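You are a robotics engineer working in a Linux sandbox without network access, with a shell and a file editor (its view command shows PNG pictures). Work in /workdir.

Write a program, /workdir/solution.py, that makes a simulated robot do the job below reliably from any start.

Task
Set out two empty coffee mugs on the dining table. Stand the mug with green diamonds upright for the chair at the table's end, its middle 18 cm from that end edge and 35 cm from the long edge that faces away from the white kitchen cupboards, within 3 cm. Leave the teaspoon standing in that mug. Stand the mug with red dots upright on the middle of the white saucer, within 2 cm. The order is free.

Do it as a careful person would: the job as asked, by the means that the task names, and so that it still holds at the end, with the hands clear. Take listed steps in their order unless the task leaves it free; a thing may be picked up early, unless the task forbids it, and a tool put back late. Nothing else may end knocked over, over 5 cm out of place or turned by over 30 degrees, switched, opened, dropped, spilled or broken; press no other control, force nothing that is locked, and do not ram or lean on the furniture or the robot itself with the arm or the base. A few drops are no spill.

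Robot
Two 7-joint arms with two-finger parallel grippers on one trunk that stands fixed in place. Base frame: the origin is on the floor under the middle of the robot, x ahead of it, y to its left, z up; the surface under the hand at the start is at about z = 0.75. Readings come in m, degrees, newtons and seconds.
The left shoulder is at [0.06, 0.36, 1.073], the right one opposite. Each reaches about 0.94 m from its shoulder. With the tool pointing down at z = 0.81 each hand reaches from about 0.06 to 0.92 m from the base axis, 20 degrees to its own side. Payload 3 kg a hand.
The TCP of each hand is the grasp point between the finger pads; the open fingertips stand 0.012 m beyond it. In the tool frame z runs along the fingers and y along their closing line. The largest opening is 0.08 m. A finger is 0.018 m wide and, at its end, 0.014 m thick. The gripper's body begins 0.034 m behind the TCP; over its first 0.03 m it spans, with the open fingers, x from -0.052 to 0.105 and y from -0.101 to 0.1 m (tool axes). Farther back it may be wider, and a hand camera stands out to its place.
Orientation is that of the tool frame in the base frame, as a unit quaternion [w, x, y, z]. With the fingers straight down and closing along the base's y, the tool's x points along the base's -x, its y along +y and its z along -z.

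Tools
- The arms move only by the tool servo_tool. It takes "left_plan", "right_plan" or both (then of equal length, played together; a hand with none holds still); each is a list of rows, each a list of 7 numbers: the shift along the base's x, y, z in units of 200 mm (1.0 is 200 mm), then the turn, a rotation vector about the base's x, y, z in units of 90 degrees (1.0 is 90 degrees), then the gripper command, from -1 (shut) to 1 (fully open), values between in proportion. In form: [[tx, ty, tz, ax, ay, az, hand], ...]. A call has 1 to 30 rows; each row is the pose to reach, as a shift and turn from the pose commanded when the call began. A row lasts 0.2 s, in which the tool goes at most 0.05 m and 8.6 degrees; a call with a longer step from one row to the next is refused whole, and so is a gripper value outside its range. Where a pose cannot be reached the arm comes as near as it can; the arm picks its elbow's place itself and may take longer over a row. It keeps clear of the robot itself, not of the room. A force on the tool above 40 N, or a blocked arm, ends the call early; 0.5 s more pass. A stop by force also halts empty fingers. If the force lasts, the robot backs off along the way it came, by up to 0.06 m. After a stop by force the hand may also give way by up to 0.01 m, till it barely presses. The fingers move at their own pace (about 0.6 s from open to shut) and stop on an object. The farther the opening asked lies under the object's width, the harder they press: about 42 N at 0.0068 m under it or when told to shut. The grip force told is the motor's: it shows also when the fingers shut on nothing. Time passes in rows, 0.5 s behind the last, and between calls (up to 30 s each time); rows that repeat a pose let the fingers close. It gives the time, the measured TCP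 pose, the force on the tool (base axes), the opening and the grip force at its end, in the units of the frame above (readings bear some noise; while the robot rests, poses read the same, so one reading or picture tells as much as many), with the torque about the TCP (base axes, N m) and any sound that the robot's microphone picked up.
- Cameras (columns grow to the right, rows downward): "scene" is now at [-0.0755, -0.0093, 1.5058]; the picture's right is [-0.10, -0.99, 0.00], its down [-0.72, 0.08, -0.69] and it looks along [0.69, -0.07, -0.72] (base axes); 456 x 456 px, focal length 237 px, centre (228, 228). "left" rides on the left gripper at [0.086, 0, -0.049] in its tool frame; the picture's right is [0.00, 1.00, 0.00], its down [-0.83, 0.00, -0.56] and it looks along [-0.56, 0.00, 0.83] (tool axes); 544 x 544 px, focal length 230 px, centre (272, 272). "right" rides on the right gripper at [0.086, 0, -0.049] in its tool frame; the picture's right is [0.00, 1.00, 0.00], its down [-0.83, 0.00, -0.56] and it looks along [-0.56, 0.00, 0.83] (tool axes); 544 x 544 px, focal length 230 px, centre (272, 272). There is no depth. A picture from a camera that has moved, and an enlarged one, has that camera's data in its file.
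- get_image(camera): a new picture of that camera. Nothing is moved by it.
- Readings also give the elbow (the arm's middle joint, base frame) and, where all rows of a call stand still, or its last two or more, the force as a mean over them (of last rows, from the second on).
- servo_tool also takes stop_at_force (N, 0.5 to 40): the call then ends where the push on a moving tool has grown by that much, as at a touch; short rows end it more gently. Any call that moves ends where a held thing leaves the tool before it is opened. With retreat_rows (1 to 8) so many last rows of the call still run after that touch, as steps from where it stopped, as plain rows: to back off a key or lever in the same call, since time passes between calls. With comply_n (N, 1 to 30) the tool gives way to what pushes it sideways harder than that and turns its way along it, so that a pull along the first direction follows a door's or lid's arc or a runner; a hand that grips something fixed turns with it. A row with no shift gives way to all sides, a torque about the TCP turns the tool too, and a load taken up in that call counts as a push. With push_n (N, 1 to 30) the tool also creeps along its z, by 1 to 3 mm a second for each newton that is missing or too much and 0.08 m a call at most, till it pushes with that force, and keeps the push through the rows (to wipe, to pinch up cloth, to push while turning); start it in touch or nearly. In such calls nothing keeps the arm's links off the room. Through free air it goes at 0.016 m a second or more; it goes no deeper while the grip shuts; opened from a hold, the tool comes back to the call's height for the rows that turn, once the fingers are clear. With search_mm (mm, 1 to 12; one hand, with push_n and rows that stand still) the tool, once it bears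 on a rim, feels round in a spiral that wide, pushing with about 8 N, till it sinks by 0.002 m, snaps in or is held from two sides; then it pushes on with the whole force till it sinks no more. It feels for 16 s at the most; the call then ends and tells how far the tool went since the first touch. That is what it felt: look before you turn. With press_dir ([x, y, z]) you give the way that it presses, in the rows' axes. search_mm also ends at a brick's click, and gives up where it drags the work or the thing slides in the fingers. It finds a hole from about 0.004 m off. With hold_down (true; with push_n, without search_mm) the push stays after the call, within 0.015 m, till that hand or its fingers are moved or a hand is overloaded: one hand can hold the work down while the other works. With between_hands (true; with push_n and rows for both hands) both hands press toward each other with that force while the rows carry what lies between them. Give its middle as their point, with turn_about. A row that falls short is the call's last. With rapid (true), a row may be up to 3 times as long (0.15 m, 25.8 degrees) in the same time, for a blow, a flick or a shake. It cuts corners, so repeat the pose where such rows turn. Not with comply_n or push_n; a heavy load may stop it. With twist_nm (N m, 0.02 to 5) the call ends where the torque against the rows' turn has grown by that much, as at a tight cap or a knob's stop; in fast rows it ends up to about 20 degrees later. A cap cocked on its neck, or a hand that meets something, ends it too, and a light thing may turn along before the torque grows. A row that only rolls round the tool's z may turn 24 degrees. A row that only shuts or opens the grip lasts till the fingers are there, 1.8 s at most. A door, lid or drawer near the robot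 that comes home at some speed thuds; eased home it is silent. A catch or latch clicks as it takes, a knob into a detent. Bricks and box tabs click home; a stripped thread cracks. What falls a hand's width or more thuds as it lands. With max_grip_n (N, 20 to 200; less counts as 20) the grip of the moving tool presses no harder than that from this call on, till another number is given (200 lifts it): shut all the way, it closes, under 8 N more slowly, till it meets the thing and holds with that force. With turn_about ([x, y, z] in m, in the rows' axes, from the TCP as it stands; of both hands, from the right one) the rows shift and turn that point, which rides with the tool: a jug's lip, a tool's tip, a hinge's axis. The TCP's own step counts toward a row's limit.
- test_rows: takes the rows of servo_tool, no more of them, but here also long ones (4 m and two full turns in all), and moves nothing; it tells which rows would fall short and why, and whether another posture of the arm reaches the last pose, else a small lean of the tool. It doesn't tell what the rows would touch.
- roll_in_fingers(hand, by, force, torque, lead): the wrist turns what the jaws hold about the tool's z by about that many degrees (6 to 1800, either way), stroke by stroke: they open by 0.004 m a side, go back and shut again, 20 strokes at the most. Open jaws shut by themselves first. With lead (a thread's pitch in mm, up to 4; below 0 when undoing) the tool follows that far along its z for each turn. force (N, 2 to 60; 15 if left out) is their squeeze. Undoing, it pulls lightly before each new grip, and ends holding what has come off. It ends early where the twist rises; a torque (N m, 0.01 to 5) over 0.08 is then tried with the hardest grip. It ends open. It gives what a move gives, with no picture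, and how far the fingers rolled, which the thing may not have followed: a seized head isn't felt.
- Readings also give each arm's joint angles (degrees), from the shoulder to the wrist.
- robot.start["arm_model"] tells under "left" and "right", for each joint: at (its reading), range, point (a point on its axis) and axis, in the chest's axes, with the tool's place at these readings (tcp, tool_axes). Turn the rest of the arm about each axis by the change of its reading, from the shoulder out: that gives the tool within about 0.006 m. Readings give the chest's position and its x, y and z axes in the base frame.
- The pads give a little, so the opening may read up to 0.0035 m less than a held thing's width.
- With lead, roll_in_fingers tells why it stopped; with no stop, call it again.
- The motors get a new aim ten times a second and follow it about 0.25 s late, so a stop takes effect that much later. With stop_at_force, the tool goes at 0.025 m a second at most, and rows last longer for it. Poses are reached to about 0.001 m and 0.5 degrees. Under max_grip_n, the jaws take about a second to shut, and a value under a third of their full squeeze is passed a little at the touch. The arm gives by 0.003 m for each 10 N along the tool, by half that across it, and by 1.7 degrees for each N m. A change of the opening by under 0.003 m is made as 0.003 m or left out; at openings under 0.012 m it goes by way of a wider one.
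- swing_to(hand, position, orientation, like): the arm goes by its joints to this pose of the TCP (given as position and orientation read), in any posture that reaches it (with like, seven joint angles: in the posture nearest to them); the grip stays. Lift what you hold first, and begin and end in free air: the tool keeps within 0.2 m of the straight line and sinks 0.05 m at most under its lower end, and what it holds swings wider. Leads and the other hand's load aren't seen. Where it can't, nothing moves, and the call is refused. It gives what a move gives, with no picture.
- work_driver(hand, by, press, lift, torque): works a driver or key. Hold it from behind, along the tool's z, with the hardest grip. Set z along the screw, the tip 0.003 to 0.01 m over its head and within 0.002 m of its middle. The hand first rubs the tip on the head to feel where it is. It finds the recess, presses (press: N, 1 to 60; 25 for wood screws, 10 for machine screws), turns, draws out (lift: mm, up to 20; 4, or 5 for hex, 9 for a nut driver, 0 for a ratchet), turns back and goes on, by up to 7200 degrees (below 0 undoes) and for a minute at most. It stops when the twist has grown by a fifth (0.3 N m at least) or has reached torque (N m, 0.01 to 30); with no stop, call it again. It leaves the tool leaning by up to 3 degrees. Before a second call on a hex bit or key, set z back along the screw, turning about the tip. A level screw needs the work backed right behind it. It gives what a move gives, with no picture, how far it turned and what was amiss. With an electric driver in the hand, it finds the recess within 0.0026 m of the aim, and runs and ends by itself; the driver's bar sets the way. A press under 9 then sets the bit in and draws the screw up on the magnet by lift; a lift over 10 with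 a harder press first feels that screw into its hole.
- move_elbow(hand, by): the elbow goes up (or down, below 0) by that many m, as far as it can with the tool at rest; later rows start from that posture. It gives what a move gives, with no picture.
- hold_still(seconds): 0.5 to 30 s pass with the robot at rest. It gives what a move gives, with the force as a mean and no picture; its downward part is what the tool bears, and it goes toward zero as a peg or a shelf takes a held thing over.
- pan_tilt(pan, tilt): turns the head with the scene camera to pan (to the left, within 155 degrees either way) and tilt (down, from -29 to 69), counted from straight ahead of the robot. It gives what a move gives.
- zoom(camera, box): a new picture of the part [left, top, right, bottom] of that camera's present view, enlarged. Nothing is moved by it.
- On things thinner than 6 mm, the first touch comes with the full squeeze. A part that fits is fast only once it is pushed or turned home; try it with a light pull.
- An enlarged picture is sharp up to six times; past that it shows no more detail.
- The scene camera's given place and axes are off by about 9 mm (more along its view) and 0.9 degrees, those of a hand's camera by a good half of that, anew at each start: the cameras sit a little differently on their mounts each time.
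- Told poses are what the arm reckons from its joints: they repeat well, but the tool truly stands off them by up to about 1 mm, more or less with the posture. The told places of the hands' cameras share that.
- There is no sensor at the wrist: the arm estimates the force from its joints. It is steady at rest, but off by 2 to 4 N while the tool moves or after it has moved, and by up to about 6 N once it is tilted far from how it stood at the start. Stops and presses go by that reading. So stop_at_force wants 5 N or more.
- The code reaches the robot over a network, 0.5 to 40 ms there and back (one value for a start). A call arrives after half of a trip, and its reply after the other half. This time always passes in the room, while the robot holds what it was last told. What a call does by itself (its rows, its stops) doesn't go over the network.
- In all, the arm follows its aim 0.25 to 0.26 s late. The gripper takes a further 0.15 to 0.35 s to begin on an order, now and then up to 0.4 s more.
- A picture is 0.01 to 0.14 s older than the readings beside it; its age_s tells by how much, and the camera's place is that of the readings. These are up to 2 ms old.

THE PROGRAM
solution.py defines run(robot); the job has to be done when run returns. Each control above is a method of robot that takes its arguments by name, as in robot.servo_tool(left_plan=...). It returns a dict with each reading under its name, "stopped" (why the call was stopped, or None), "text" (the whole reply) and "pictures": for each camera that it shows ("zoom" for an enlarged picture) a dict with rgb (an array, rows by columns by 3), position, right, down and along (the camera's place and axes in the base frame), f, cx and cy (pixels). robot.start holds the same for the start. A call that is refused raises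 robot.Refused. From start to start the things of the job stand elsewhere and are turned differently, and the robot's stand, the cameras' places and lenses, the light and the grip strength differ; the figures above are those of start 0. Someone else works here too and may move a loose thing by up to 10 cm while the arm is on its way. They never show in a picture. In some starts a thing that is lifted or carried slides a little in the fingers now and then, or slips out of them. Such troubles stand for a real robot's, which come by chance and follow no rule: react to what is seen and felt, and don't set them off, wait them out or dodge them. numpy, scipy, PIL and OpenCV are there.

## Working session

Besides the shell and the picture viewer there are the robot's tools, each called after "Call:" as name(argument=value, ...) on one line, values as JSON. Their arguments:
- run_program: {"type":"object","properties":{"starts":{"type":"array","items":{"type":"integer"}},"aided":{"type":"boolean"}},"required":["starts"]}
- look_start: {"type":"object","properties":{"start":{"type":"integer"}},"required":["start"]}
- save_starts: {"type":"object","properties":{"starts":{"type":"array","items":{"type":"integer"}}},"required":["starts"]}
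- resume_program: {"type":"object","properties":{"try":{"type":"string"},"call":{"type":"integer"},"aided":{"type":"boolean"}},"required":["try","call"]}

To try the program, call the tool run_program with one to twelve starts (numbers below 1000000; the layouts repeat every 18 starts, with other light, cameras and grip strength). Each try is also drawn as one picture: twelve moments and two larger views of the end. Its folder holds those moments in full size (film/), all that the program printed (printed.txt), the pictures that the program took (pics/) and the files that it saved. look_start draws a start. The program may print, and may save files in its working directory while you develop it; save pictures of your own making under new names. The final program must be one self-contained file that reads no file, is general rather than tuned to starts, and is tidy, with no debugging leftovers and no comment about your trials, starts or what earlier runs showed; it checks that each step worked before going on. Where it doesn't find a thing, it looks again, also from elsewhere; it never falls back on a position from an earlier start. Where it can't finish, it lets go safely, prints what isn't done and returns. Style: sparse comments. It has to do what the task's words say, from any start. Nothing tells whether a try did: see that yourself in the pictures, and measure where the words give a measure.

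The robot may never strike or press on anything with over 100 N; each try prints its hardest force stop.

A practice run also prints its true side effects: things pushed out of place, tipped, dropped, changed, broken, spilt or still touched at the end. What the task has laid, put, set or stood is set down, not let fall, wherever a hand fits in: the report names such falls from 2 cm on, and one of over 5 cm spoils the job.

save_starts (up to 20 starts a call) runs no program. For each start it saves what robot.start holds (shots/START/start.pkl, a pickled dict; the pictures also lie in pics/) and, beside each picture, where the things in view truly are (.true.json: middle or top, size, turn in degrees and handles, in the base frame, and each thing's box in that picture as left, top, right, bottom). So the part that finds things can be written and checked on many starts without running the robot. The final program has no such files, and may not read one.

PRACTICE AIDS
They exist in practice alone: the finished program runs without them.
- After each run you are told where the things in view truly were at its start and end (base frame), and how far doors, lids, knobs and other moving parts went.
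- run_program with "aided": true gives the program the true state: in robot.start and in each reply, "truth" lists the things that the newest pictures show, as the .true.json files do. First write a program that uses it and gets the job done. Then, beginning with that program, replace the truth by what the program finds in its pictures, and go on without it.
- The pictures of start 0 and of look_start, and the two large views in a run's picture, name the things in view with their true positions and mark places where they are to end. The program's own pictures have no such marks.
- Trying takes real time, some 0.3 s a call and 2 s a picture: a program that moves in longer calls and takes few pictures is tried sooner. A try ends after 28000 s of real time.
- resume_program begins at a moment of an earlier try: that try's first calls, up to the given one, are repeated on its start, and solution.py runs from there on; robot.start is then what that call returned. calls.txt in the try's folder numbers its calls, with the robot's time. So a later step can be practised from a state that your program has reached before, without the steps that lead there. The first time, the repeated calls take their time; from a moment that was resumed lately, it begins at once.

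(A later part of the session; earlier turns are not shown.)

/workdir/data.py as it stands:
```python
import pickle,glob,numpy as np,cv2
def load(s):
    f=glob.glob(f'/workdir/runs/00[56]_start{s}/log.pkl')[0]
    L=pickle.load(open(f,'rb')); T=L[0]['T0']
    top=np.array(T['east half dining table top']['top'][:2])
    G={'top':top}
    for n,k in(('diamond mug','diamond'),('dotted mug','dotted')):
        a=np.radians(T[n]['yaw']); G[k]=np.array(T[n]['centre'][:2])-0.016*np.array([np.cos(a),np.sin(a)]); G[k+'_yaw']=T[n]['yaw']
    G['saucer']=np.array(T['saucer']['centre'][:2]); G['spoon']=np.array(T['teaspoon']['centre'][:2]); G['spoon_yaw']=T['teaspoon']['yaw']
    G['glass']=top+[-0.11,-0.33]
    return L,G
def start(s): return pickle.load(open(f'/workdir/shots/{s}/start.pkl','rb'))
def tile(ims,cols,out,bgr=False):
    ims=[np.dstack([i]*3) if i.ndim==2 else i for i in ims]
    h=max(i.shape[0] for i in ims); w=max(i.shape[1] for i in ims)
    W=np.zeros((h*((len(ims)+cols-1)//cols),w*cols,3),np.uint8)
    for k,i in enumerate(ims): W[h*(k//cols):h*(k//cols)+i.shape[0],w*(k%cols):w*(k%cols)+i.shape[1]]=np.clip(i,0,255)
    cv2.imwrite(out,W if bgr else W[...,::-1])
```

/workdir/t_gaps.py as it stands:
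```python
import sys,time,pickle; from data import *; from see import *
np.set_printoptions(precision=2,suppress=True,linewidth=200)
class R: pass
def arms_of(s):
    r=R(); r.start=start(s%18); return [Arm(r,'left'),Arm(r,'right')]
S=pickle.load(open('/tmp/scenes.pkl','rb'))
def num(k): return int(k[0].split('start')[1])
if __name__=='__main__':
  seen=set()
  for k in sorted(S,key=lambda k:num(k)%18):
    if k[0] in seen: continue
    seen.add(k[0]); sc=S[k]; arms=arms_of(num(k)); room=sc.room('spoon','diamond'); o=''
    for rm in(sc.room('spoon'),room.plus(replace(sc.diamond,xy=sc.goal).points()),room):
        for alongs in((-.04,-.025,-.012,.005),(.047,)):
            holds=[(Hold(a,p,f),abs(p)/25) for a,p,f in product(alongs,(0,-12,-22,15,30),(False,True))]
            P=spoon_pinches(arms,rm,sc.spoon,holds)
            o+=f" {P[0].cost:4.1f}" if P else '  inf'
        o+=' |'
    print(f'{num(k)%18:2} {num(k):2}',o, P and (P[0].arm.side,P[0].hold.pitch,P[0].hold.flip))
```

```bash
cd /workdir && cat src/b_see.py
```

```text
# ---------------------------------------------------------------- seeing

@dataclass
class Mug:
    xy: np.ndarray
    handle: float
    foot: float = 0.0

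    def miss(self, goal):
        """How far off it stands, taking its middle both with and without the handle."""
        with_handle = self.xy + (HANDLE_R - MUG_R) / 2 * heading(self.handle)[:2]
        return max(distance(self.xy, goal), distance(with_handle, goal))

    def points(self):
        wall = [MUG_R * heading(a) + raised(z)
                for a in range(0, 360, 12) for z in np.linspace(0, MUG_H, 10)]
        ear = [r * heading(self.handle) + raised(z)
               for r in np.linspace(0, HANDLE_R, 9) for z in np.linspace(0.02, 0.075, 7)]
        return point(self.xy, self.foot) + np.array(wall + ear)


def saucer_points(xy):
    return point(xy) + np.array([r * heading(a) + raised(SAUCER_H * r / SAUCER_R)
                                 for r in np.linspace(0.01, SAUCER_R, 7) for a in range(0, 360, 6)])


@dataclass
class Spoon:
    xy: np.ndarray
    yaw: float

    def points(self, margin=0.0):
        return point(self.xy) + spoon_outline(margin) @ frame(self.yaw).T


def spoon_outline(margin, scale=1.0):
    """Points along both sides of the spoon, in its own frame."""
    along = np.r_[np.linspace(-0.066, 0.02, 18), np.linspace(0.027, 0.068, 12)]
    half = np.interp(along, SPOON[:, 0], SPOON[:, 1]) * scale + margin
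    height = np.interp(along, SPOON[:, 0], SPOON[:, 2])
    return np.vstack([np.c_[along, half, height], np.c_[along, -half, height]])


class View:
    """A hand camera's picture, with the colour measures that tell things from wood."""

    def __init__(self, picture, pose, opening, mount):
        self.told = (np.array(picture["position"]),
                     np.stack([picture["right"], picture["down"], picture["along"]], 1))
        self.focal, self.centre = picture["f"], np.array([picture["cx"], picture["cy"]])
        self.pose, self.opening = pose, opening
        self.rgb = cv2.GaussianBlur(picture["rgb"].astype(np.float32), (0, 0), 0.7) + 3
        red, green, blue = np.moveaxis(self.rgb, 2, 0)
        self.blueness, self.greenness = blue / red, green / red
        self.light = np.log(red + green + blue)
        tint = green / (red + blue)
        tint /= np.median(tint)
        self.red = (tint < 0.8) & (self.greenness < 0.7)
        self.green = (tint > 1.13) & (self.greenness > 0.85)
        self.china = np.maximum(np.clip((self.blueness - 0.5) / 0.25, 0, 1), self.red | self.green)
        self.remount(mount)

    def remount(self, mount):
        position, axes = self.told
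        self.position = position + axes @ mount[:3]
        self.axes = axes @ Rotation.from_rotvec(mount[3:]).as_matrix()
        finger = np.vstack([lattice([-0.011, 0.011], [-0.002, 0.017], [-0.006, 0.014]),
                            lattice([-0.013, 0.013], [-0.002, 0.032], [-0.036])])
        finger[:, 1] += self.opening / 2
        palm = lattice([-0.022, 0.022], [-0.1, 0.1], [-0.06, -0.032])
        self.hidden = np.zeros(self.light.shape, bool)
        for part in (finger, finger * [1, -1, 1], palm):
            self.hide(placed(part, self.pose))
        return self

    def silhouette(self, points):
        hull = cv2.convexHull(self.project(points).astype(np.int32))
        return cv2.fillConvexPoly(np.zeros(self.light.shape, np.uint8), hull, 1) > 0

    def hide(self, points):
        self.hidden |= self.silhouette(points)
        return self

    def project(self, points):
        local = (points - self.position) @ self.axes
        return self.focal * local[..., :2] / np.maximum(local[..., 2:], 1e-3) + self.centre

    def sample(self, image, points):
        """The image's values at these points; NaN out of view and behind the hand."""
        column, row = np.moveaxis(self.project(points) - 0.5, -1, 0)
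        return ndimage.map_coordinates(np.where(self.hidden, np.nan, image), [row, column],
                                       order=1, cval=np.nan)

    def plan_view(self, image, xs, ys, height, outside=0.0):
        """The image as it falls on a level grid."""
        basis = np.array([[0, xs[1] - xs[0], xs[0]], [ys[1] - ys[0], 0, ys[0]],
                          [0, 0, TABLE_Z + height]])
        basis[:, 2] -= self.position
        lens = np.array([[self.focal, 0, self.centre[0] - 0.5],
                         [0, self.focal, self.centre[1] - 0.5], [0, 0, 1]])
        mapping = lens @ self.axes.T @ basis
        plan = cv2.warpPerspective(np.where(self.hidden, outside, image).astype(np.float32), mapping,
                                   (len(ys), len(xs)), borderValue=outside,
                                   flags=cv2.INTER_LINEAR | cv2.WARP_INVERSE_MAP)
        depth = (mapping[2, 0] * np.arange(len(ys)) + mapping[2, 1] * np.arange(len(xs))[:, None]
                 + mapping[2, 2])
        return np.where(depth > 0.02, plan, outside)

    def wood(self):
        """Pixels that show bare wood or its wide, even sheen, with not even a glass in front."""
        blueness = cv2.GaussianBlur(self.blueness, (0, 0), 0.8)
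        woody = (self.greenness > 0.5) & (self.greenness < 0.85)
        ahead = lattice(np.linspace(0.5, 0.95, 30), np.linspace(-0.3, 0.4, 40), [TABLE_Z])
        usual = np.nanpercentile(self.sample(np.where(woody, blueness, 1.0), ahead), 15)
        slope = np.hypot(*np.gradient(cv2.GaussianBlur(self.blueness, (0, 0), 1.3)))
        wide = ndimage.distance_transform_edt(woody & (blueness < 0.55) & (slope < 0.006)) > 30
        sheen = wide.any() & (ndimage.distance_transform_edt(~wide) < 30)
        return sheen | woody & (blueness < min(usual, 0.28) + 0.055)

    def oddness(self, depth):
        """How much each pixel stands out from its surroundings, as mirror-like steel does."""
        size = int(0.03 * self.focal / depth) * 2 + 1
        around = cv2.medianBlur(np.clip(self.rgb, 0, 255).astype(np.uint8), size) + 1.0
        light = np.abs(self.light - np.log(around.sum(2))) / 0.45
        tint = (self.blueness - around[..., 2] / around[..., 0]) / 0.25
        return np.clip(np.maximum(light, tint), 0, 1)


def mean_seen(values, least=0.3):
    """Mean over the last axis of what is in view; NaN where too little is."""
    seen = np.isfinite(values)
    mean = np.where(seen, values, 0).sum(-1) / np.maximum(seen.sum(-1), 1)
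    return np.where(seen.mean(-1) >= least, mean, np.nan)


def over_views(scores):
    """Mean over the views; of many, only the four best count, since a thing may be hidden."""
    best = -np.sort(-np.stack(scores, -1), -1)[..., :4]
    return np.nansum(best, -1) / np.maximum(np.isfinite(best).sum(-1), min(len(scores), 2))


def climb(score, guess, stages):
    """Coarse-to-fine grid search; a stage is (reach, step) with one value for each unknown."""
    best, value = np.array(guess, float), 0.0
    for stage, (reach, step) in enumerate(stages):
        trials = best + lattice(*[np.arange(-r, r + s / 2, s) for r, s in zip(reach, step)])
        values = score(trials, stage)
        best, value = trials[np.argmax(values)], float(values.max())
    return best, value


def peaks(score, xs, ys, count, apart):
    score = score.copy()
    for _ in range(count):
        i, j = np.unravel_index(np.argmax(score), score.shape)
        if score[i, j] <= 0:
            return
        yield (i, j), np.array([xs[i], ys[j]])
        score[np.hypot(xs[:, None] - xs[i], ys - ys[j]) < apart] = 0


def camera_mount(views):
    """Shift and turn of a hand camera on its mount, from where the open finger pads show."""
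    brightest = np.max([v.rgb.max(2) / np.median(v.rgb[:300].max(2)) for v in views], 0)
    dark = cv2.morphologyEx((brightest < 0.55).astype(np.uint8), cv2.MORPH_OPEN, np.ones((5, 5)))
    _, _, stats, middles = cv2.connectedComponentsWithStats(dark)
    middles = middles[(stats[:, 4] > 1000) & (stats[:, 4] < 4500)] + 0.5
    view = views[0].remount(np.zeros(6))
    pads = placed(np.array([[-0.0005, -0.045, 0.0035], [-0.0005, 0.045, 0.0035]]), view.pose)
    gaps = np.linalg.norm(view.project(pads)[:, None] - middles, axis=2)
    if not len(middles) or gaps.min(1).max() > 60:
        return None
    seen = middles[gaps.argmin(1)]
    spread = np.array([0.003, 0.003, 0.005, 0.007, 0.007, 0.007])

    def misfit(x):
        return np.r_[2 * (view.remount(x * spread).project(pads) - seen).ravel(), x]
    return least_squares(misfit, np.zeros(6)).x * spread


SCORES = {}
GRID_X, GRID_Y = np.arange(0.25, 1.15, 0.005), np.arange(-0.6, 0.65, 0.005)
LEVELS = np.arange(0.005, 0.33, 0.01)


def standing_space(views):
    """Voxels [x, y, level] through which no view sees wood and that stand on the table."""
    woods = [v.wood() for v in views]
    solid = np.stack([
        np.max([v.plan_view(w, GRID_X, GRID_Y, z) for v, w in zip(views, woods)], 0) < 0.7
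        for z in LEVELS], -1)
    solid = ndimage.binary_opening(solid, np.ones((2, 2, 1)))
    rooted = np.cumprod(solid, 2).astype(bool)
    return solid & ndimage.binary_dilation(rooted, np.ones((5, 5, 1)))


def disc(radius, hole=0.0):
    span = np.arange(-int(radius / 0.005), int(radius / 0.005) + 1) * 0.005
    distances = np.hypot(span[:, None], span)
    return (distances <= radius) & (distances >= hole)


def ring_mean(plan, inner, outer):
    ring = disc(outer, inner)
    return cv2.filter2D(plan.astype(float), -1, ring / ring.sum())


def cells_near(points, reach):
    cells = lattice(GRID_X, GRID_Y)
    gaps = cKDTree(points[:, :2]).query(cells, distance_upper_bound=reach)[0]
    return np.isfinite(gaps).reshape(len(GRID_X), -1)


def find_clutter(views, space, known):
    """Points that fill whatever else stands on the table. Wide pale things are flat ones."""
    height = (space * (LEVELS + 0.005)).max(2)
    pale = np.min([v.plan_view(v.china, GRID_X, GRID_Y, 0.02, 1.0) for v in views], 0) > 0.5
    flat = ndimage.binary_opening(ndimage.binary_fill_holes(pale), np.ones((23, 23)))
    flat = ndimage.binary_dilation(flat, disc(0.011))
    patches, count = ndimage.label(flat)
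    height[flat & (ndimage.median(height, patches, np.arange(count + 1))[patches] < 0.13)] = 0.025
    height[cells_near(known, 0.012) & ~flat] = 0
    height[cells_near(known, 0.006)] = 0
    height = ndimage.grey_opening(height, footprint=disc(0.018))
    solid = (height > 0.022)[..., None] & (LEVELS + 0.004 < height[..., None])
    skin = np.argwhere(solid & ~ndimage.binary_erosion(solid, np.ones((3, 3, 3))))
    return np.c_[GRID_X[skin[:, 0]], GRID_Y[skin[:, 1]], TABLE_Z + LEVELS[skin[:, 2]] + 0.005]


def step_across(view, image, inner, outer):
    return view.sample(image, inner) - view.sample(image, outer)


RING_STAGES = [((0.016, 0.016), (0.002, 0.002)), ((0.003, 0.003), (0.0005, 0.0005))]


def fit_saucer(views, guess):
    ring = heading(np.arange(0.0, 360, 6))

    def score(trials, stage):
        gap = (0.005, 0.003)[stage]
        middle = np.c_[trials, np.full(len(trials), TABLE_Z + SAUCER_H)][:, None]
        return over_views([mean_seen(step_across(
            v, v.china, middle + (SAUCER_R - gap) * ring, middle + (SAUCER_R + gap) * ring))
            for v in views])
    return climb(score, guess, RING_STAGES)


def find_saucer(views):
    china = np.min([v.plan_view(v.china, GRID_X, GRID_Y, SAUCER_H, 1.0) for v in views], 0)
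    score = ring_mean(china, 0.045, 0.064) - ring_mean(china, 0.076, 0.09)
    fits = [fit_saucer(views, xy) for _, xy in peaks(score, GRID_X, GRID_Y, 3, 0.05)]
    xy, support = max(fits, key=lambda fit: fit[1], default=(None, 0))
    return xy if support > 0.45 else None


def fit_mug(views, guess, foot=0.0):
    """Fits rim and flanks of an upright mug; gives its axis and how well the edges agree."""
    ring = heading(np.arange(0.0, 360, 7.5))
    top = raised(MUG_H - 0.001)

    def score(trials, stage):
        base = np.c_[trials, np.full(len(trials), TABLE_Z + foot)][:, None]
        scores = []
        for v in views:
            away = point(guess, foot) + top - v.position
            gap = max((0.003, 0.0012)[stage], 1.5 * np.linalg.norm(away) / v.focal)
            bearing = np.degrees(np.arctan2(away[1], away[0]))
            graze = np.degrees(np.arccos(min(MUG_R / np.hypot(*away[:2]), 1.0)))
            far = ring[ring @ heading(bearing) >= -np.cos(np.radians(graze)) - 1e-6]
            flanks = heading(bearing + 180 + np.repeat([-graze, graze], 6))
            rise = np.tile(np.linspace(0.3, 0.9, 6), 2)[:, None] * top
            out = np.vstack([far, flanks])
            edge = base + MUG_R * out + np.vstack([np.tile(top, (len(far), 1)), rise])
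            outline = step_across(v, v.china, edge - gap * out, edge + gap * out)
            lip = base + top + (MUG_R - MUG_WALL + 0.001) * ring
            hollow = np.clip(step_across(v, v.light, lip + gap * ring, lip - gap * ring), -0.3, 0.3)
            scores.append(0.65 * mean_seen(outline) + 0.35 * mean_seen(hollow) / 0.3)
        return over_views(scores)
    return climb(score, guess, RING_STAGES)


def pattern_share(views, xys, colour):
    """How much of the wall of a mug at each of these places shows the colour, china else."""
    band = lattice(np.arange(0.0, 360, 10), np.linspace(0.02, 0.06, 5))
    out = heading(band[:, 0])
    wall = np.c_[xys, np.full(len(xys), TABLE_Z)][:, None] + MUG_R * out + band[:, 1:] * raised(1)
    tints, chinas = [], []
    for v in views:
        sight = v.position - wall
        facing = (sight * out).sum(2) > 0.25 * np.linalg.norm(sight, axis=2)
        tints.append(np.where(facing, v.sample(getattr(v, colour), wall), np.nan))
        chinas.append(np.where(facing, v.sample(v.china, wall), np.nan))
    tint, china = (np.nan_to_num(mean_seen(np.hstack(s), 0.02)) for s in (tints, chinas))
    return np.clip(np.minimum(tint / 0.04, (0.7 - tint) / 0.2), 0, 1) * china ** 2


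def handle_bearing(views, xy, foot):
    """The bearing at which a thin loop of china stands out from the mug."""
    bearings = np.arange(0.0, 360, 4)
    loop = np.array([[0.052, 0.071], [0.06, 0.069], [0.066, 0.062], [0.068, 0.052], [0.065, 0.04]])
    ear = point(xy, foot) + heading(bearings)[:, None] * loop[:, :1] + loop[:, 1:] * raised(1)
    scores = []
    for v in views:
        size = int(0.009 * v.focal / np.linalg.norm(point(xy, MUG_H) - v.position)) * 2 + 1
        pale, bright = (cv2.morphologyEx(image, cv2.MORPH_TOPHAT, np.ones((size, size)))
                        for image in (v.china, v.light))
        thin = cv2.dilate(pale + 2 * np.minimum(bright / 0.4, 1) * v.china, np.ones((3, 3)))
        scores.append([mean_seen(v.sample(image, ear)) for image in (thin, v.china)])
    score = np.nan_to_num(mean_seen(np.stack(scores, -1), 1.5 / len(views))).prod(0)
    return bearings[np.argmax(ndimage.gaussian_filter1d(score, 1, mode="wrap"))]


def find_mug(views, space, saucer, colour):
    body = space[..., 3:8].mean(2)
    score = np.maximum(ring_mean(body, 0.0, 0.036) - 0.65, 0) * (2 - ring_mean(body, 0.048, 0.065))
    i, j = np.nonzero(score)
    score[i, j] *= pattern_share(views, np.c_[GRID_X[i], GRID_Y[j]], colour)
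    best, most = None, 0.0
    for guess in [saucer] + [xy for _, xy in peaks(score, GRID_X, GRID_Y, 7, 0.02)]:
        foot = SAUCER_FLOOR if distance(guess, saucer) < SAUCER_R - 0.02 else 0.0
        xy, support = fit_mug(views, guess, foot)
        share = pattern_share(views, xy[None], colour)[0]
        if support > 0.3 and share > 0.3 and support * share > most:
            best, most = (xy, foot), support * share
    return best and Mug(best[0], handle_bearing(views, *best), best[1])


def fit_spoon(view, guess):
    """Fits a lying spoon: its outline has to stand out, and the table round it must not."""
    depth = np.linalg.norm(point(guess.xy) - view.position)
    oddness, gap = view.oddness(depth), 0.002 + 1.5 * depth / view.focal
    ends = np.array([[0.07 + gap, 0, 0.009]] * 4 + [[-0.069 - gap, 0, 0.002]] * 3)
    inside = np.vstack([spoon_outline(0, 0.3), spoon_outline(0, 0.85)])
    outside = np.vstack([spoon_outline(gap), ends])

    def score(trials, stage):
        origins = np.c_[trials[:, :2], np.full(len(trials), TABLE_Z)][:, None]
        axes = frame(trials[:, 2]).transpose(0, 2, 1)

        def mean(shape):
            values, bowl = view.sample(oddness, origins + shape @ axes), shape[:, 0] > NECK
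            return (mean_seen(values[:, bowl], 0.6) + mean_seen(values[:, ~bowl], 0.3)) / 2
        return np.nan_to_num(mean(inside) - mean(outside))
    best, support = climb(score, [*guess.xy, guess.yaw], [
        ((0.012, 0.012, 9), (0.002, 0.002, 3)), ((0.002, 0.002, 2.25), (0.0005, 0.0005, 0.75))])
    return Spoon(best[:2], best[2]), support


def spoon_guesses(views, table):
    """Places where something thin and spoon-shaped stands out from the table in most views."""
    cell = 0.002
    xs, ys = np.arange(0.28, 1.0, cell), np.arange(-0.55, 0.5, cell)
    plans = [v.plan_view(v.oddness(v.position[2] - TABLE_Z), xs, ys, 0.008, np.nan) for v in views]
    odd = np.nan_to_num(mean_seen(np.stack(plans, -1), 1.5 / len(views)))
    busy = np.maximum(odd, np.min([v.plan_view(v.china, xs, ys, 0.008, 1.0) for v in views], 0))

    def response(image, shape, yaw):
        kernel = np.zeros((91, 91), np.float32)
        np.add.at(kernel, tuple(np.rint((shape @ frame(yaw).T)[:, :2] / cell + 45).astype(int).T), 1)
        return np.maximum(cv2.filter2D(image.astype(np.float32), -1, kernel / len(shape)), 0)
    core, around = np.vstack([spoon_outline(0, 0), spoon_outline(0, 0.6)]), spoon_outline(0.011)
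    bowl, yaws = core[:, 0] > NECK, np.arange(0.0, 360, 6)
    scores = np.array([np.sqrt(response(odd, core[bowl], a) * response(odd, core[~bowl], a))
                       - response(busy, around, a) for a in yaws])
    on_table = table.inset(lattice(xs, ys)).reshape(odd.shape) > 0
    return [Spoon(xy, yaws[scores[:, i, j].argmax()])
            for (i, j), xy in peaks(scores.max(0) * on_table, xs, ys, 4, 0.04)]


def find_spoon(views, table):
    """The lying spoon that three views agree on and that is not the edge of something pale."""
    best, most = None, 0.4
    for guess in spoon_guesses(views, table):
        fits = []
        for v in views:
            spoon, support = fit_spoon(v, guess)
            pale = mean_seen(v.sample(v.china, spoon.points(0.012)).reshape(2, -1))
            fits.append((spoon, support * (1 - np.nan_to_num(pale).max())))
        spoons, supports = zip(*sorted(fits, key=lambda fit: fit[1])[-3:])
        if np.mean(supports) > most:
            best = Spoon(np.median([s.xy for s in spoons], 0), np.median([s.yaw for s in spoons]))
            most = np.mean(supports)
    SCORES['lying'] = most
    return best


def standing_spoon(mug, leans, along):
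    """Points along spoons in the mug; a lean is the bearing on the rim and the tip's offset."""
    tip = point(mug.xy, mug.foot + MUG_FLOOR) + np.c_[leans[:, 1:], np.zeros(len(leans))]
    rim = point(mug.xy, mug.foot + MUG_H) + (MUG_R - MUG_WALL - 0.002) * heading(leans[:, 0])
    ways = (rim - tip) / np.linalg.norm(rim - tip, axis=1, keepdims=True)
    return tip[:, None] + along[:, None] * ways[:, None]


def ridge(view, image, lines):
    """By how much the image along each line differs from both sides in the same sense."""
    across = np.cross(lines[:, -1] - lines[:, 0], lines[:, 0] - view.position)[:, None]
    across *= 0.006 / np.linalg.norm(across, axis=2, keepdims=True)
    left, right = (step_across(view, image, lines, lines + side) for side in (across, -across))
    return np.maximum(np.minimum(left, right), np.minimum(-left, -right))


def find_standing_spoon(views, mug):
    """Points along the steel handle that rises out of the mug, if enough views show one."""
    offsets = np.arange(-0.024, 0.025, 0.008)
    leans = lattice(np.arange(0.0, 360, 3), offsets, offsets)
    leans = leans[np.hypot(leans[:, 1], leans[:, 2]) < 0.026]
    scores = [np.zeros(len(leans))] * 3
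    for v in views:
        xy, support = fit_mug([v], mug.xy, mug.foot)
        if support > 0.3:
            seen = replace(mug, xy=xy)
            mouth = point(xy, mug.foot + MUG_H) + (MUG_R - MUG_WALL) * heading(np.arange(0.0, 360, 10))
            wall = np.where(v.silhouette(seen.points()) & ~v.silhouette(mouth), np.nan, 0)
            lines = standing_spoon(seen, leans, np.linspace(0.045, 0.132, 20))
            steel = np.clip(np.maximum(ridge(v, v.light + wall, lines) / 0.25,
                                       ridge(v, v.blueness + wall, lines) / 0.15), 0, 1)
            scores.append(np.nansum(steel, 1) / (np.isfinite(steel).sum(1) + 4))
    score = np.sort(scores, 0)[-2 - len(views) // 4:].mean(0)
    SCORES['standing'] = score.max()
    if score.max() < 0.36:
        return None
    return standing_spoon(mug, leans[[score.argmax()]], np.linspace(0, 0.145, 30))[0]


@dataclass
class Hold:
    """A pinch of the spoon: where along it, and how far the fingers lean away from the camera.

    The camera is on the bowl's side unless flipped. Jaws that come down askew swing the spoon round.
    """
    along: float
    pitch: float
    flip: bool = False
    skew: float = 0.0

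    @property
    def opening(self):
        return 0.028 if self.along < NECK else 0.052 + abs(self.skew) / 6000

    def pose(self, spoon):
        """The tool's pose with its fingertips on the table."""
        lean = np.radians(abs(self.pitch))
        height = 0.012 * np.cos(lean) + 0.009 * np.sin(lean)
        return np.array([*point(spoon.xy, height) + self.along * heading(spoon.yaw),
                         spoon.yaw + (0 if self.flip else 180) + self.skew, self.pitch, 0])

    def shape(self, points):
        """Points of the held spoon's frame in the tool's."""
        return in_tool(point((0, 0)) + points, replace(self, skew=0.0).pose(Spoon(np.zeros(2), 0.0)))


def fit_hold(view, guess):
    """Measures from its outline how the spoon sits in the fingers."""
    colours = np.log(np.moveaxis(view.rgb, 2, 0))
    inner, outer = spoon_outline(-0.0008), spoon_outline(0.0008)
    bowl = inner[:, 0] > NECK
    tip = np.array([[0.069, 0, 0.009]] * 3), np.array([[0.0715, 0, 0.009]] * 3)
    rims = np.stack([np.vstack([inner[bowl], tip[0]]), np.vstack([outer[bowl], tip[1]])])

    def score(trials, stage):
        points = np.array([Hold(a, p).shape(rims) + [0, side, 0] for a, p, side in trials])
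        seen = np.array([view.sample(c, placed(points, view.pose)) for c in colours])
        contrast = np.clip(np.abs(seen[:, :, 0] - seen[:, :, 1]).mean(0) / 0.35, 0, 1)
        drift = np.abs(trials[:, 0] - guess.along) * 3 + np.abs(trials[:, 1] - guess.pitch) * 0.002
        return np.nan_to_num(mean_seen(contrast, 0.7)) - drift
    best, support = climb(score, [guess.along, guess.pitch, 0], [
        ((0.015, 30, 0.003), (0.0015, 2.5, 0.001)), ((0.001, 2, 0.0005), (0.0005, 1, 0.0005))])
    return Hold(*best[:2]), support


@dataclass
class Table:
    """The near long edge and the end edge, each as its offset along its inward normal."""
    yaw: float
    side: float
    end: float

    def inset(self, xy):
        local = np.asarray(xy)[..., :2] @ frame(self.yaw)[:2, :2]
        return np.minimum(local[..., 0] - self.side, local[..., 1] - self.end)

    def spot(self, from_side, from_end):
        return frame(self.yaw)[:2, :2] @ [self.side + from_side, self.end + from_end]


def edge_strength(views, lines, normal):
    """The colour step across each line that three views agree on at the table's height."""
    strengths = []
    for v in views:
        inner, outer = lines + 0.005 * normal, lines - 0.005 * normal
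        steps = [mean_seen(np.clip(step_across(v, image, inner, outer) / full, -1, 1), 0.4)
                 for image, full in ((v.blueness, 0.06), (v.greenness, 0.06), (v.light, 0.2))]
        strengths.append(np.nan_to_num(np.linalg.norm(steps, axis=0)))
    return np.sort(strengths, 0)[-3:].prod(0) ** (1 / 3)


def find_table(views, things):
    """Finds the two edges as the strongest straight steps beyond the things on the table."""
    def strongest(yaws, axis, offsets, span):
        found = []
        for yaw in yaws:
            normal, along = frame(yaw).T[[axis, 1 - axis]]
            lines = offsets[:, None, None] * normal + span[:, None] * along + raised(TABLE_Z)
            strength = ndimage.gaussian_filter1d(edge_strength(views, lines, normal), 1)
            found.append((strength.max(), yaw, offsets[strength.argmax()]))
        return max(found)
    low = np.min(things, 0)
    side_strength, yaw, side = strongest(np.arange(-12, 12.1, 0.5), 0,
                                         np.arange(0.2, low[0], 0.002), np.linspace(-0.2, 0.4, 60))
    end_strength, _, end = strongest([yaw], 1, np.arange(-0.7, low[1] - 0.03, 0.002),
                                     side + np.linspace(0.12, 0.45, 60))
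    return Table(yaw, side, end) if min(side_strength, end_strength) > 0.4 else None
```

```bash
cd /workdir && cat t_one.py ev.sh t_bowl.py t_end.py; ls runs
```

```text
from t_gaps import *
from lv import *
from t_opt import sh
def one(r,k,steps=2):
    D=L(r); idx=surveys(D)[k]; job=Job.__new__(Job); job.table=None
    sc=job.survey(views(D,idx)); job.arms=arms_of(num((r,))); job.undone=sc.undone(); job.steps_taken=steps
    print(r,k,job.undone,'dia',sc.diamond.xy,'spoon',sc.spoon); t=time.time()
    for o in job.options(sc): print(f'  {o[0]:.1f} {o[2].__name__} {sh(o[1])} {time.time()-t:.0f}s',flush=True)
if __name__=='__main__':
    for a in sys.argv[1:]:
        r,k=a.split(':'); one(r,int(k),int(k))
#!/bin/bash
# compact events: drop survey moves
grep -v -e 'gather_views' runs/$1/events.txt | grep -v -E 'servo . [0-9]+ t [0-9.]+ \[ *[0-9.]+ +-?[0-9.]+ +1\.(0[4-9]|1)' | sed -E 's/np\.float64//g; s/array//g; s/ +/ /g; s/([0-9]\.[0-9]{3})[0-9]+/\1/g' | cut -c1-${2:-210}
import glob,re,collections
R=collections.defaultdict(list)
for f in sorted(glob.glob('runs/0[12]*/events.txt')):
    if f<'runs/016': continue
    L=open(f).read().split('\n')
    for k,l in enumerate(L):
        if l=='STEP lay_spoon_aside':
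            seg=[]
            for m in L[k+1:]:
                if 'gather' in m: break
                seg.append(m)
            P=[(list(map(float,re.search(r'\[([^]]*)\]',l).group(1).split())),float(re.search(r' w (\S+)',l).group(1)),l) for l in seg if 'servo' in l]
            if len(P)<5 or P[3][0][2]>0.77: continue
            g=P[0][0]; best=None
            for m in reversed(L[max(0,k-60):k]):
                if m.startswith('plan_spoon_aside') and 'Hold' in m:
                    q=list(map(float,re.search(r'\[([^]]*)\]',m).group(1).split()))
                    if abs(q[0]-g[0])<.004 and abs(q[1]-g[1])<.004 and abs(q[3]-g[3])<2 and abs(q[4]-g[4])<2: best=m; break
            if not best: continue
            a,p,fl,sk=re.search(r'along=(\S+), pitch=(\S+), flip=(\S+), skew=([^)]+)',best).groups()
            R[a,abs(float(sk))].append(f"{p}{fl[0]}:{P[4][1]*1e3:.0f}"+('!' if 'limit' in P[4][2] else '')+(f"({f.split('/')[1]})" if P[4][1]<0.0005 else ''))
for k in sorted(R): print(k,' '.join(R[k]))
from t_gaps import *
from lv import *
from multiprocessing import Pool
def one(f):
    r=f.split('/')[-2]; D=L(r); SV=surveys(D); idx=SV[-1]; T=truth(D,idx); job=Job.__new__(Job); job.table=find_table(views(D,SV[0]),[truth(D,SV[0])[n]['centre'][:2] for n in('saucer','dotted mug','diamond mug')])
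    try: sc=job.survey(views(D,idx))
    except Impasse as e: return f'{r} {e}'
    g=np.array(T['east half dining table top']['top'][:2])+[-.21,-.52]; s=T['saucer']['centre']
    tm=lambda t,g:max(distance(t['centre'],g),distance(axis(t),g))*1e3
    return f"{r:12} dot {sc.dotted.miss(sc.saucer)*1e3:3.0f} true {tm(T['dotted mug'],s):3.0f} | dia {sc.diamond.miss(sc.goal)*1e3:3.0f} true {tm(T['diamond mug'],g):3.0f} goal {(sc.goal-g)*1e3} h {wrapped(sc.dotted.handle-T['dotted mug']['yaw']):.0f} {wrapped(sc.diamond.handle-T['diamond mug']['yaw']):.0f}"
if __name__=='__main__':
    with Pool(2) as p:
        for o in p.imap(one,sorted(glob.glob(f'/workdir/runs/{sys.argv[1]}/log.pkl'))): print(o,flush=True)
002_start15
003_start0
004_start0
005_start0
005_start1
005_start2
005_start3
005_start4
005_start5
005_start6
005_start7
005_start8
006_start10
006_start11
006_start12
006_start13
006_start14
006_start15
006_start16
006_start17
006_start9
007_start4
008_start22
008_start4
008_start40
009_start5
010_start5
011_start1
011_start10
011_start2
011_start4
011_start6
011_start8
012_start0
012_start11
012_start12
012_start13
012_start3
012_start9
013_start2
014_start14
014_start15
014_start16
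014_start18
014_start21
014_start27
014_start31
014_start7
015_start17
015_start18
015_start27
015_start31
015_start36
015_start39
015_start45
015_start49
015_start58
015_start63
015_start72
015_start81
016_start2
017_start2
018_start36
018_start39
018_start45
018_start49
018_start58
018_start63
018_start72
018_start81
019_start36
019_start39
019_start45
019_start49
019_start63
019_start72
020_start100
020_start101
020_start91
020_start92
020_start94
020_start95
020_start96
020_start97
020_start98
021_start102
021_start103
021_start104
021_start105
021_start106
021_start107
021_start90
021_start93
021_start99
```

```bash
cd /workdir && cp -r src /tmp/src_v21 && python3 t_bowl.py; grep -l "skew=-\?60" runs/02*/events.txt runs/019*/events.txt runs/018*/events.txt; cat t_gaps.py t_opt.py lv.py | head -120; nproc
```

```text
('-0.012', 0.0) 0T:6 15T:6 0T:6 0T:6 15T:6
('-0.025', 0.0) 0F:7 30T:7 -12T:6
('-0.04', 0.0) 30F:7 30F:7 -22T:8 30F:7 -22T:8 -12T:7 -12T:7 0T:7 0T:8 30F:7 -22T:7
('0.003', 0.0) 0F:5 0T:5 0F:5 0T:4 0T:5
('0.047', 0.0) 0T:27 0T:28 0F:28 0T:28 0T:27 0T:27 0T:26 0T:28 -22F:27 0F:27 0T:27 0T:27 15T:28
('0.047', 15.0) 30T:28 0T:6! 0F:28 0T:28 0T:28 15T:28 -12F:28 0F:28 0T:28 0T:6 0T:5 0F:28 0T:28 0F:28 0F:28 0T:28
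('0.047', 30.0) 0T:6 0T:6 0F:29 0T:28 0T:28 0T:4 15F:28 0T:5 0F:28
('0.047', 45.0) 0T:28 -22T:28
('0.047', 60.0) -22T:28 -22T:0(020_start100) -12T:27 -22T:0(021_start102) 0T:5
runs/020_start100/events.txt
runs/020_start94/events.txt
runs/021_start102/events.txt
runs/021_start103/events.txt
runs/021_start106/events.txt
runs/021_start90/events.txt
runs/019_start36/events.txt
runs/019_start72/events.txt
runs/018_start36/events.txt
runs/018_start58/events.txt
runs/018_start72/events.txt
import sys,time,pickle; from data import *; from see import *
np.set_printoptions(precision=2,suppress=True,linewidth=200)
class R: pass
def arms_of(s):
    r=R(); r.start=start(s%18); return [Arm(r,'left'),Arm(r,'right')]
S=pickle.load(open('/tmp/scenes.pkl','rb'))
def num(k): return int(k[0].split('start')[1])
if __name__=='__main__':
  seen=set()
  for k in sorted(S,key=lambda k:num(k)%18):
    if k[0] in seen: continue
    seen.add(k[0]); sc=S[k]; arms=arms_of(num(k)); room=sc.room('spoon','diamond'); o=''
    for rm in(sc.room('spoon'),room.plus(replace(sc.diamond,xy=sc.goal).points()),room):
        for alongs in((-.04,-.025,-.012,.005),(.047,)):
            holds=[(Hold(a,p,f),abs(p)/25) for a,p,f in product(alongs,(0,-12,-22,15,30),(False,True))]
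            P=spoon_pinches(arms,rm,sc.spoon,holds)
            o+=f" {P[0].cost:4.1f}" if P else '  inf'
        o+=' |'
    print(f'{num(k)%18:2} {num(k):2}',o, P and (P[0].arm.side,P[0].hold.pitch,P[0].hold.flip))
from t_gaps import *
from multiprocessing import Pool
def sh(p): return '' if p.arm is None else f"{p.arm.side[0]} y{p.grasp[3]:.0f}>{p.release[3]:.0f} p{p.grasp[4]:.0f}"+(f" s{p.hold.along*1e3:.0f} k{p.hold.skew:.0f}" if p.hold else '')+(f" l{p.route[0][2]-p.grasp[2]:.3f}" if p.route else '')+f" to{p.release[:2]} leap {p.leap}"
def one(k):
    sc=S[k]; job=Job.__new__(Job); job.arms=arms_of(num(k)); job.undone=sc.undone(); job.steps_taken=1; t=time.time()
    O=[]
    for o in job.options(sc):
        O.append(o)
        if o[0]<5: break
    b=min(O,key=lambda o:o[0])
    return f"{num(k)%18:2} {num(k):2} {k[1]} {''.join(u[:2] for u in job.undone):6}"+' '.join(f'{o[0]:.0f}' for o in O)+f' -> {b[2].__name__[:7]} {sh(b[1])} {time.time()-t:.0f}s'
if __name__=='__main__':
    K=[k for k in sorted(S,key=lambda k:num(k)%18) if len(sys.argv)<2 or str(num(k)%18) in sys.argv[1:]]
    with Pool(2) as p:
        for r in p.imap(one,K): print(r,flush=True)
import pickle,sys,glob,numpy as np
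from data import tile
def L(run): return pickle.load(open(glob.glob(f'/workdir/runs/{run}/log.pkl')[0],'rb'))
def views(D,idx):
    import see
    return [see.View(D['views'][i]['pic'],D['views'][i]['pose'],D['views'][i]['opening'],D['mounts'][D['views'][i]['side']]) for i in idx]
def surveys(D):
    out=[];cur=[]
    for i,v in enumerate(D['views']):
        if v['tag']=='gather_views':
            cur.append(i)
            if len(cur)==6: out.append(cur);cur=[]
    return out
def main():
    D=L(sys.argv[1]); idx=eval('list(np.r_['+sys.argv[2]+'])')
    tile([D['views'][i]['pic']['rgb'] for i in idx],int(sys.argv[3]) if len(sys.argv)>3 else 3,'/tmp/m.png')
def truth(D,idx):
    T={}
    for i in idx:
        for t in D['views'][i]['truth'] or []: T.setdefault(t['name'],t)
    return T
def allsurveys(pat='01*'):
    for f in sorted(glob.glob(f'/workdir/runs/{pat}/log.pkl')):
        r=f.split('/')[-2]; D=L(r)
        for k,idx in enumerate(surveys(D)):
            T=truth(D,idx)
            if T: yield r,k,D,idx,T
def axis(t): 
    a=np.radians(t['yaw']); return np.array(t['centre'][:2])-0.016*np.array([np.cos(a),np.sin(a)])
if __name__=='__main__': main()
2
```

```bash
cd /workdir && for r in 020_start100 020_start94 021_start102 021_start103 021_start106 021_start90 019_start36 019_start72 018_start58; do echo "== $r"; grep -E "^(STEP|SURVEY|SETBACK|IMPASSE)" runs/$r/events.txt | cut -c1-60 | tr '\n' '|' | sed -E 's/lying[^|]*//g'; echo; done
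```

```text
== 020_start100
SURVEY 6 ['dotted', 'diamond', 'spoon'] |STEP move_dotted|SURVEY 6 ['diamond', 'spoon'] |STEP move_diamond|SURVEY 6 ['spoon'] |STEP lay_spoon_aside|SETBACK the fingers do not hold what they should|SURVEY 6 ['spoon'] |STEP lay_spoon_aside|SURVEY 6 ['spoon'] |STEP stand_spoon|SURVEY 6 [] |
== 020_start94
SURVEY 6 ['dotted', 'diamond', 'spoon'] |STEP move_dotted|SURVEY 6 ['diamond', 'spoon'] |SURVEY 12 ['diamond', 'spoon'] |STEP move_diamond|SURVEY 6 ['spoon'] |SURVEY 12 ['spoon'] |STEP lay_spoon_aside|SURVEY 6 ['spoon'] |STEP stand_spoon|SURVEY 6 [] |
== 021_start102
SURVEY 6 ['dotted', 'diamond', 'spoon'] |STEP move_dotted|IMPASSE a mug was not found standing|SURVEY 12 ['diamond', 'spoon'] |STEP move_diamond|SURVEY 6 ['spoon'] |SURVEY 12 ['spoon'] |STEP lay_spoon_aside|SETBACK the fingers do not hold what they should|SURVEY 6 ['spoon'] |STEP lay_spoon_aside|SURVEY 6 ['spoon'] |STEP stand_spoon|SETBACK the spoon has turned in the fingers|SURVEY 6 ['spoon'] |STEP lay_spoon_aside|SURVEY 6 ['spoon'] |STEP stand_spoon|SURVEY 6 ['spoon'] |SURVEY 12 [] |
== 021_start103
SURVEY 6 ['dotted', 'diamond', 'spoon'] |STEP move_dotted|SURVEY 6 ['diamond', 'spoon'] |SURVEY 12 ['diamond', 'spoon'] |STEP move_diamond|SURVEY 6 ['spoon'] |SURVEY 12 ['spoon'] |STEP lay_spoon_aside|SURVEY 6 ['spoon'] |SURVEY 12 ['spoon'] |STEP stand_spoon|SETBACK stopped in row 13 (left hand): the held thing left t|SURVEY 6 ['spoon'] |SURVEY 12 ['spoon'] |STEP lay_spoon_aside|SURVEY 6 ['spoon'] |STEP stand_spoon|SETBACK stopped in row 5 (right hand): the held thing left t|SURVEY 6 ['spoon'] |STEP lay_spoon_aside|SURVEY 6 ['spoon'] |STEP stand_spoon|SETBACK the spoon is not where it was seen|SURVEY 6 ['spoon'] |SURVEY 12 ['spoon'] |STEP lay_spoon_aside|SURVEY 6 ['spoon'] |SURVEY 12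 ['spoon'] |STEP lay_spoon_aside|SURVEY 6 ['spoon'] |STEP stand_spoon|SURVEY 6 [] |
== 021_start106
SURVEY 6 ['dotted', 'diamond', 'spoon'] |STEP move_dotted|SURVEY 6 ['diamond', 'spoon'] |STEP move_diamond|SURVEY 6 ['spoon'] |STEP lay_spoon_aside|SURVEY 6 ['spoon'] |STEP stand_spoon|SURVEY 6 [] |
== 021_start90
SURVEY 6 ['dotted', 'diamond', 'spoon'] |STEP move_dotted|SURVEY 6 ['diamond', 'spoon'] |SURVEY 12 ['diamond', 'spoon'] |STEP move_diamond|SETBACK the mug is not where it was seen|SURVEY 6 ['diamond', 'spoon'] |SURVEY 12 ['diamond', 'spoon'] |STEP move_diamond|SURVEY 6 ['diamond', 'spoon'] |SURVEY 12 ['diamond', 'spoon'] |STEP lay_spoon_aside|SETBACK the thing has moved|SURVEY 6 ['diamond', 'spoon'] |SURVEY 12 ['diamond', 'spoon'] |STEP lay_spoon_aside|SETBACK the thing has moved|SURVEY 6 ['diamond', 'spoon'] |SURVEY 12 ['diamond', 'spoon'] |STEP lay_spoon_aside|SURVEY 6 ['diamond', 'spoon'] |SURVEY 12 ['diamond', 'spoon'] |STEP move_diamond|SURVEY 6 ['spoon'] |SURVEY 12 ['spoon'] |STEP stand_spoon|SURVEY 6 [] |
== 019_start36
SURVEY 6 ['dotted', 'diamond', 'spoon'] |STEP move_dotted|SURVEY 6 ['diamond', 'spoon'] |SURVEY 12 ['diamond', 'spoon'] |STEP move_diamond|SURVEY 6 ['diamond', 'spoon'] |SURVEY 12 ['diamond', 'spoon'] |STEP lay_spoon_aside|SURVEY 6 ['diamond', 'spoon'] |STEP move_diamond|SURVEY 6 ['spoon'] |STEP stand_spoon|SURVEY 6 [] |
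== 019_start72
SURVEY 6 ['dotted', 'diamond', 'spoon'] |STEP move_dotted|SURVEY 6 ['diamond', 'spoon'] |SURVEY 12 ['diamond', 'spoon'] |STEP move_diamond|SURVEY 6 ['diamond', 'spoon'] |SURVEY 12 ['diamond', 'spoon'] |STEP lay_spoon_aside|SETBACK the thing has moved|SURVEY 6 ['diamond', 'spoon'] |SURVEY 12 ['diamond', 'spoon'] |STEP lay_spoon_aside|SURVEY 6 ['diamond', 'spoon'] |STEP move_diamond|SURVEY 6 ['spoon'] |STEP lay_spoon_aside|SURVEY 6 ['spoon'] |STEP stand_spoon|SETBACK stopped in row 4 (right hand): the held thing left t|SURVEY 6 ['spoon'] |SURVEY 12 ['spoon'] |STEP stand_spoon|SETBACK the spoon has turned in the fingers|SURVEY 6 ['spoon'] |SURVEY 12 ['spoon'] |STEP stand_spoon|SURVEY 6 [] |
== 018_start58
SURVEY 6 ['dotted', 'diamond', 'spoon'] |STEP move_dotted|SURVEY 6 ['diamond', 'spoon'] |STEP move_diamond|SURVEY 6 ['spoon'] |STEP lay_spoon_aside|SURVEY 6 ['spoon'] |STEP stand_spoon|SETBACK the spoon is not where it was seen|SURVEY 6 ['spoon'] |STEP stand_spoon|SURVEY 6 ['spoon'] |SURVEY 12 [] |
```

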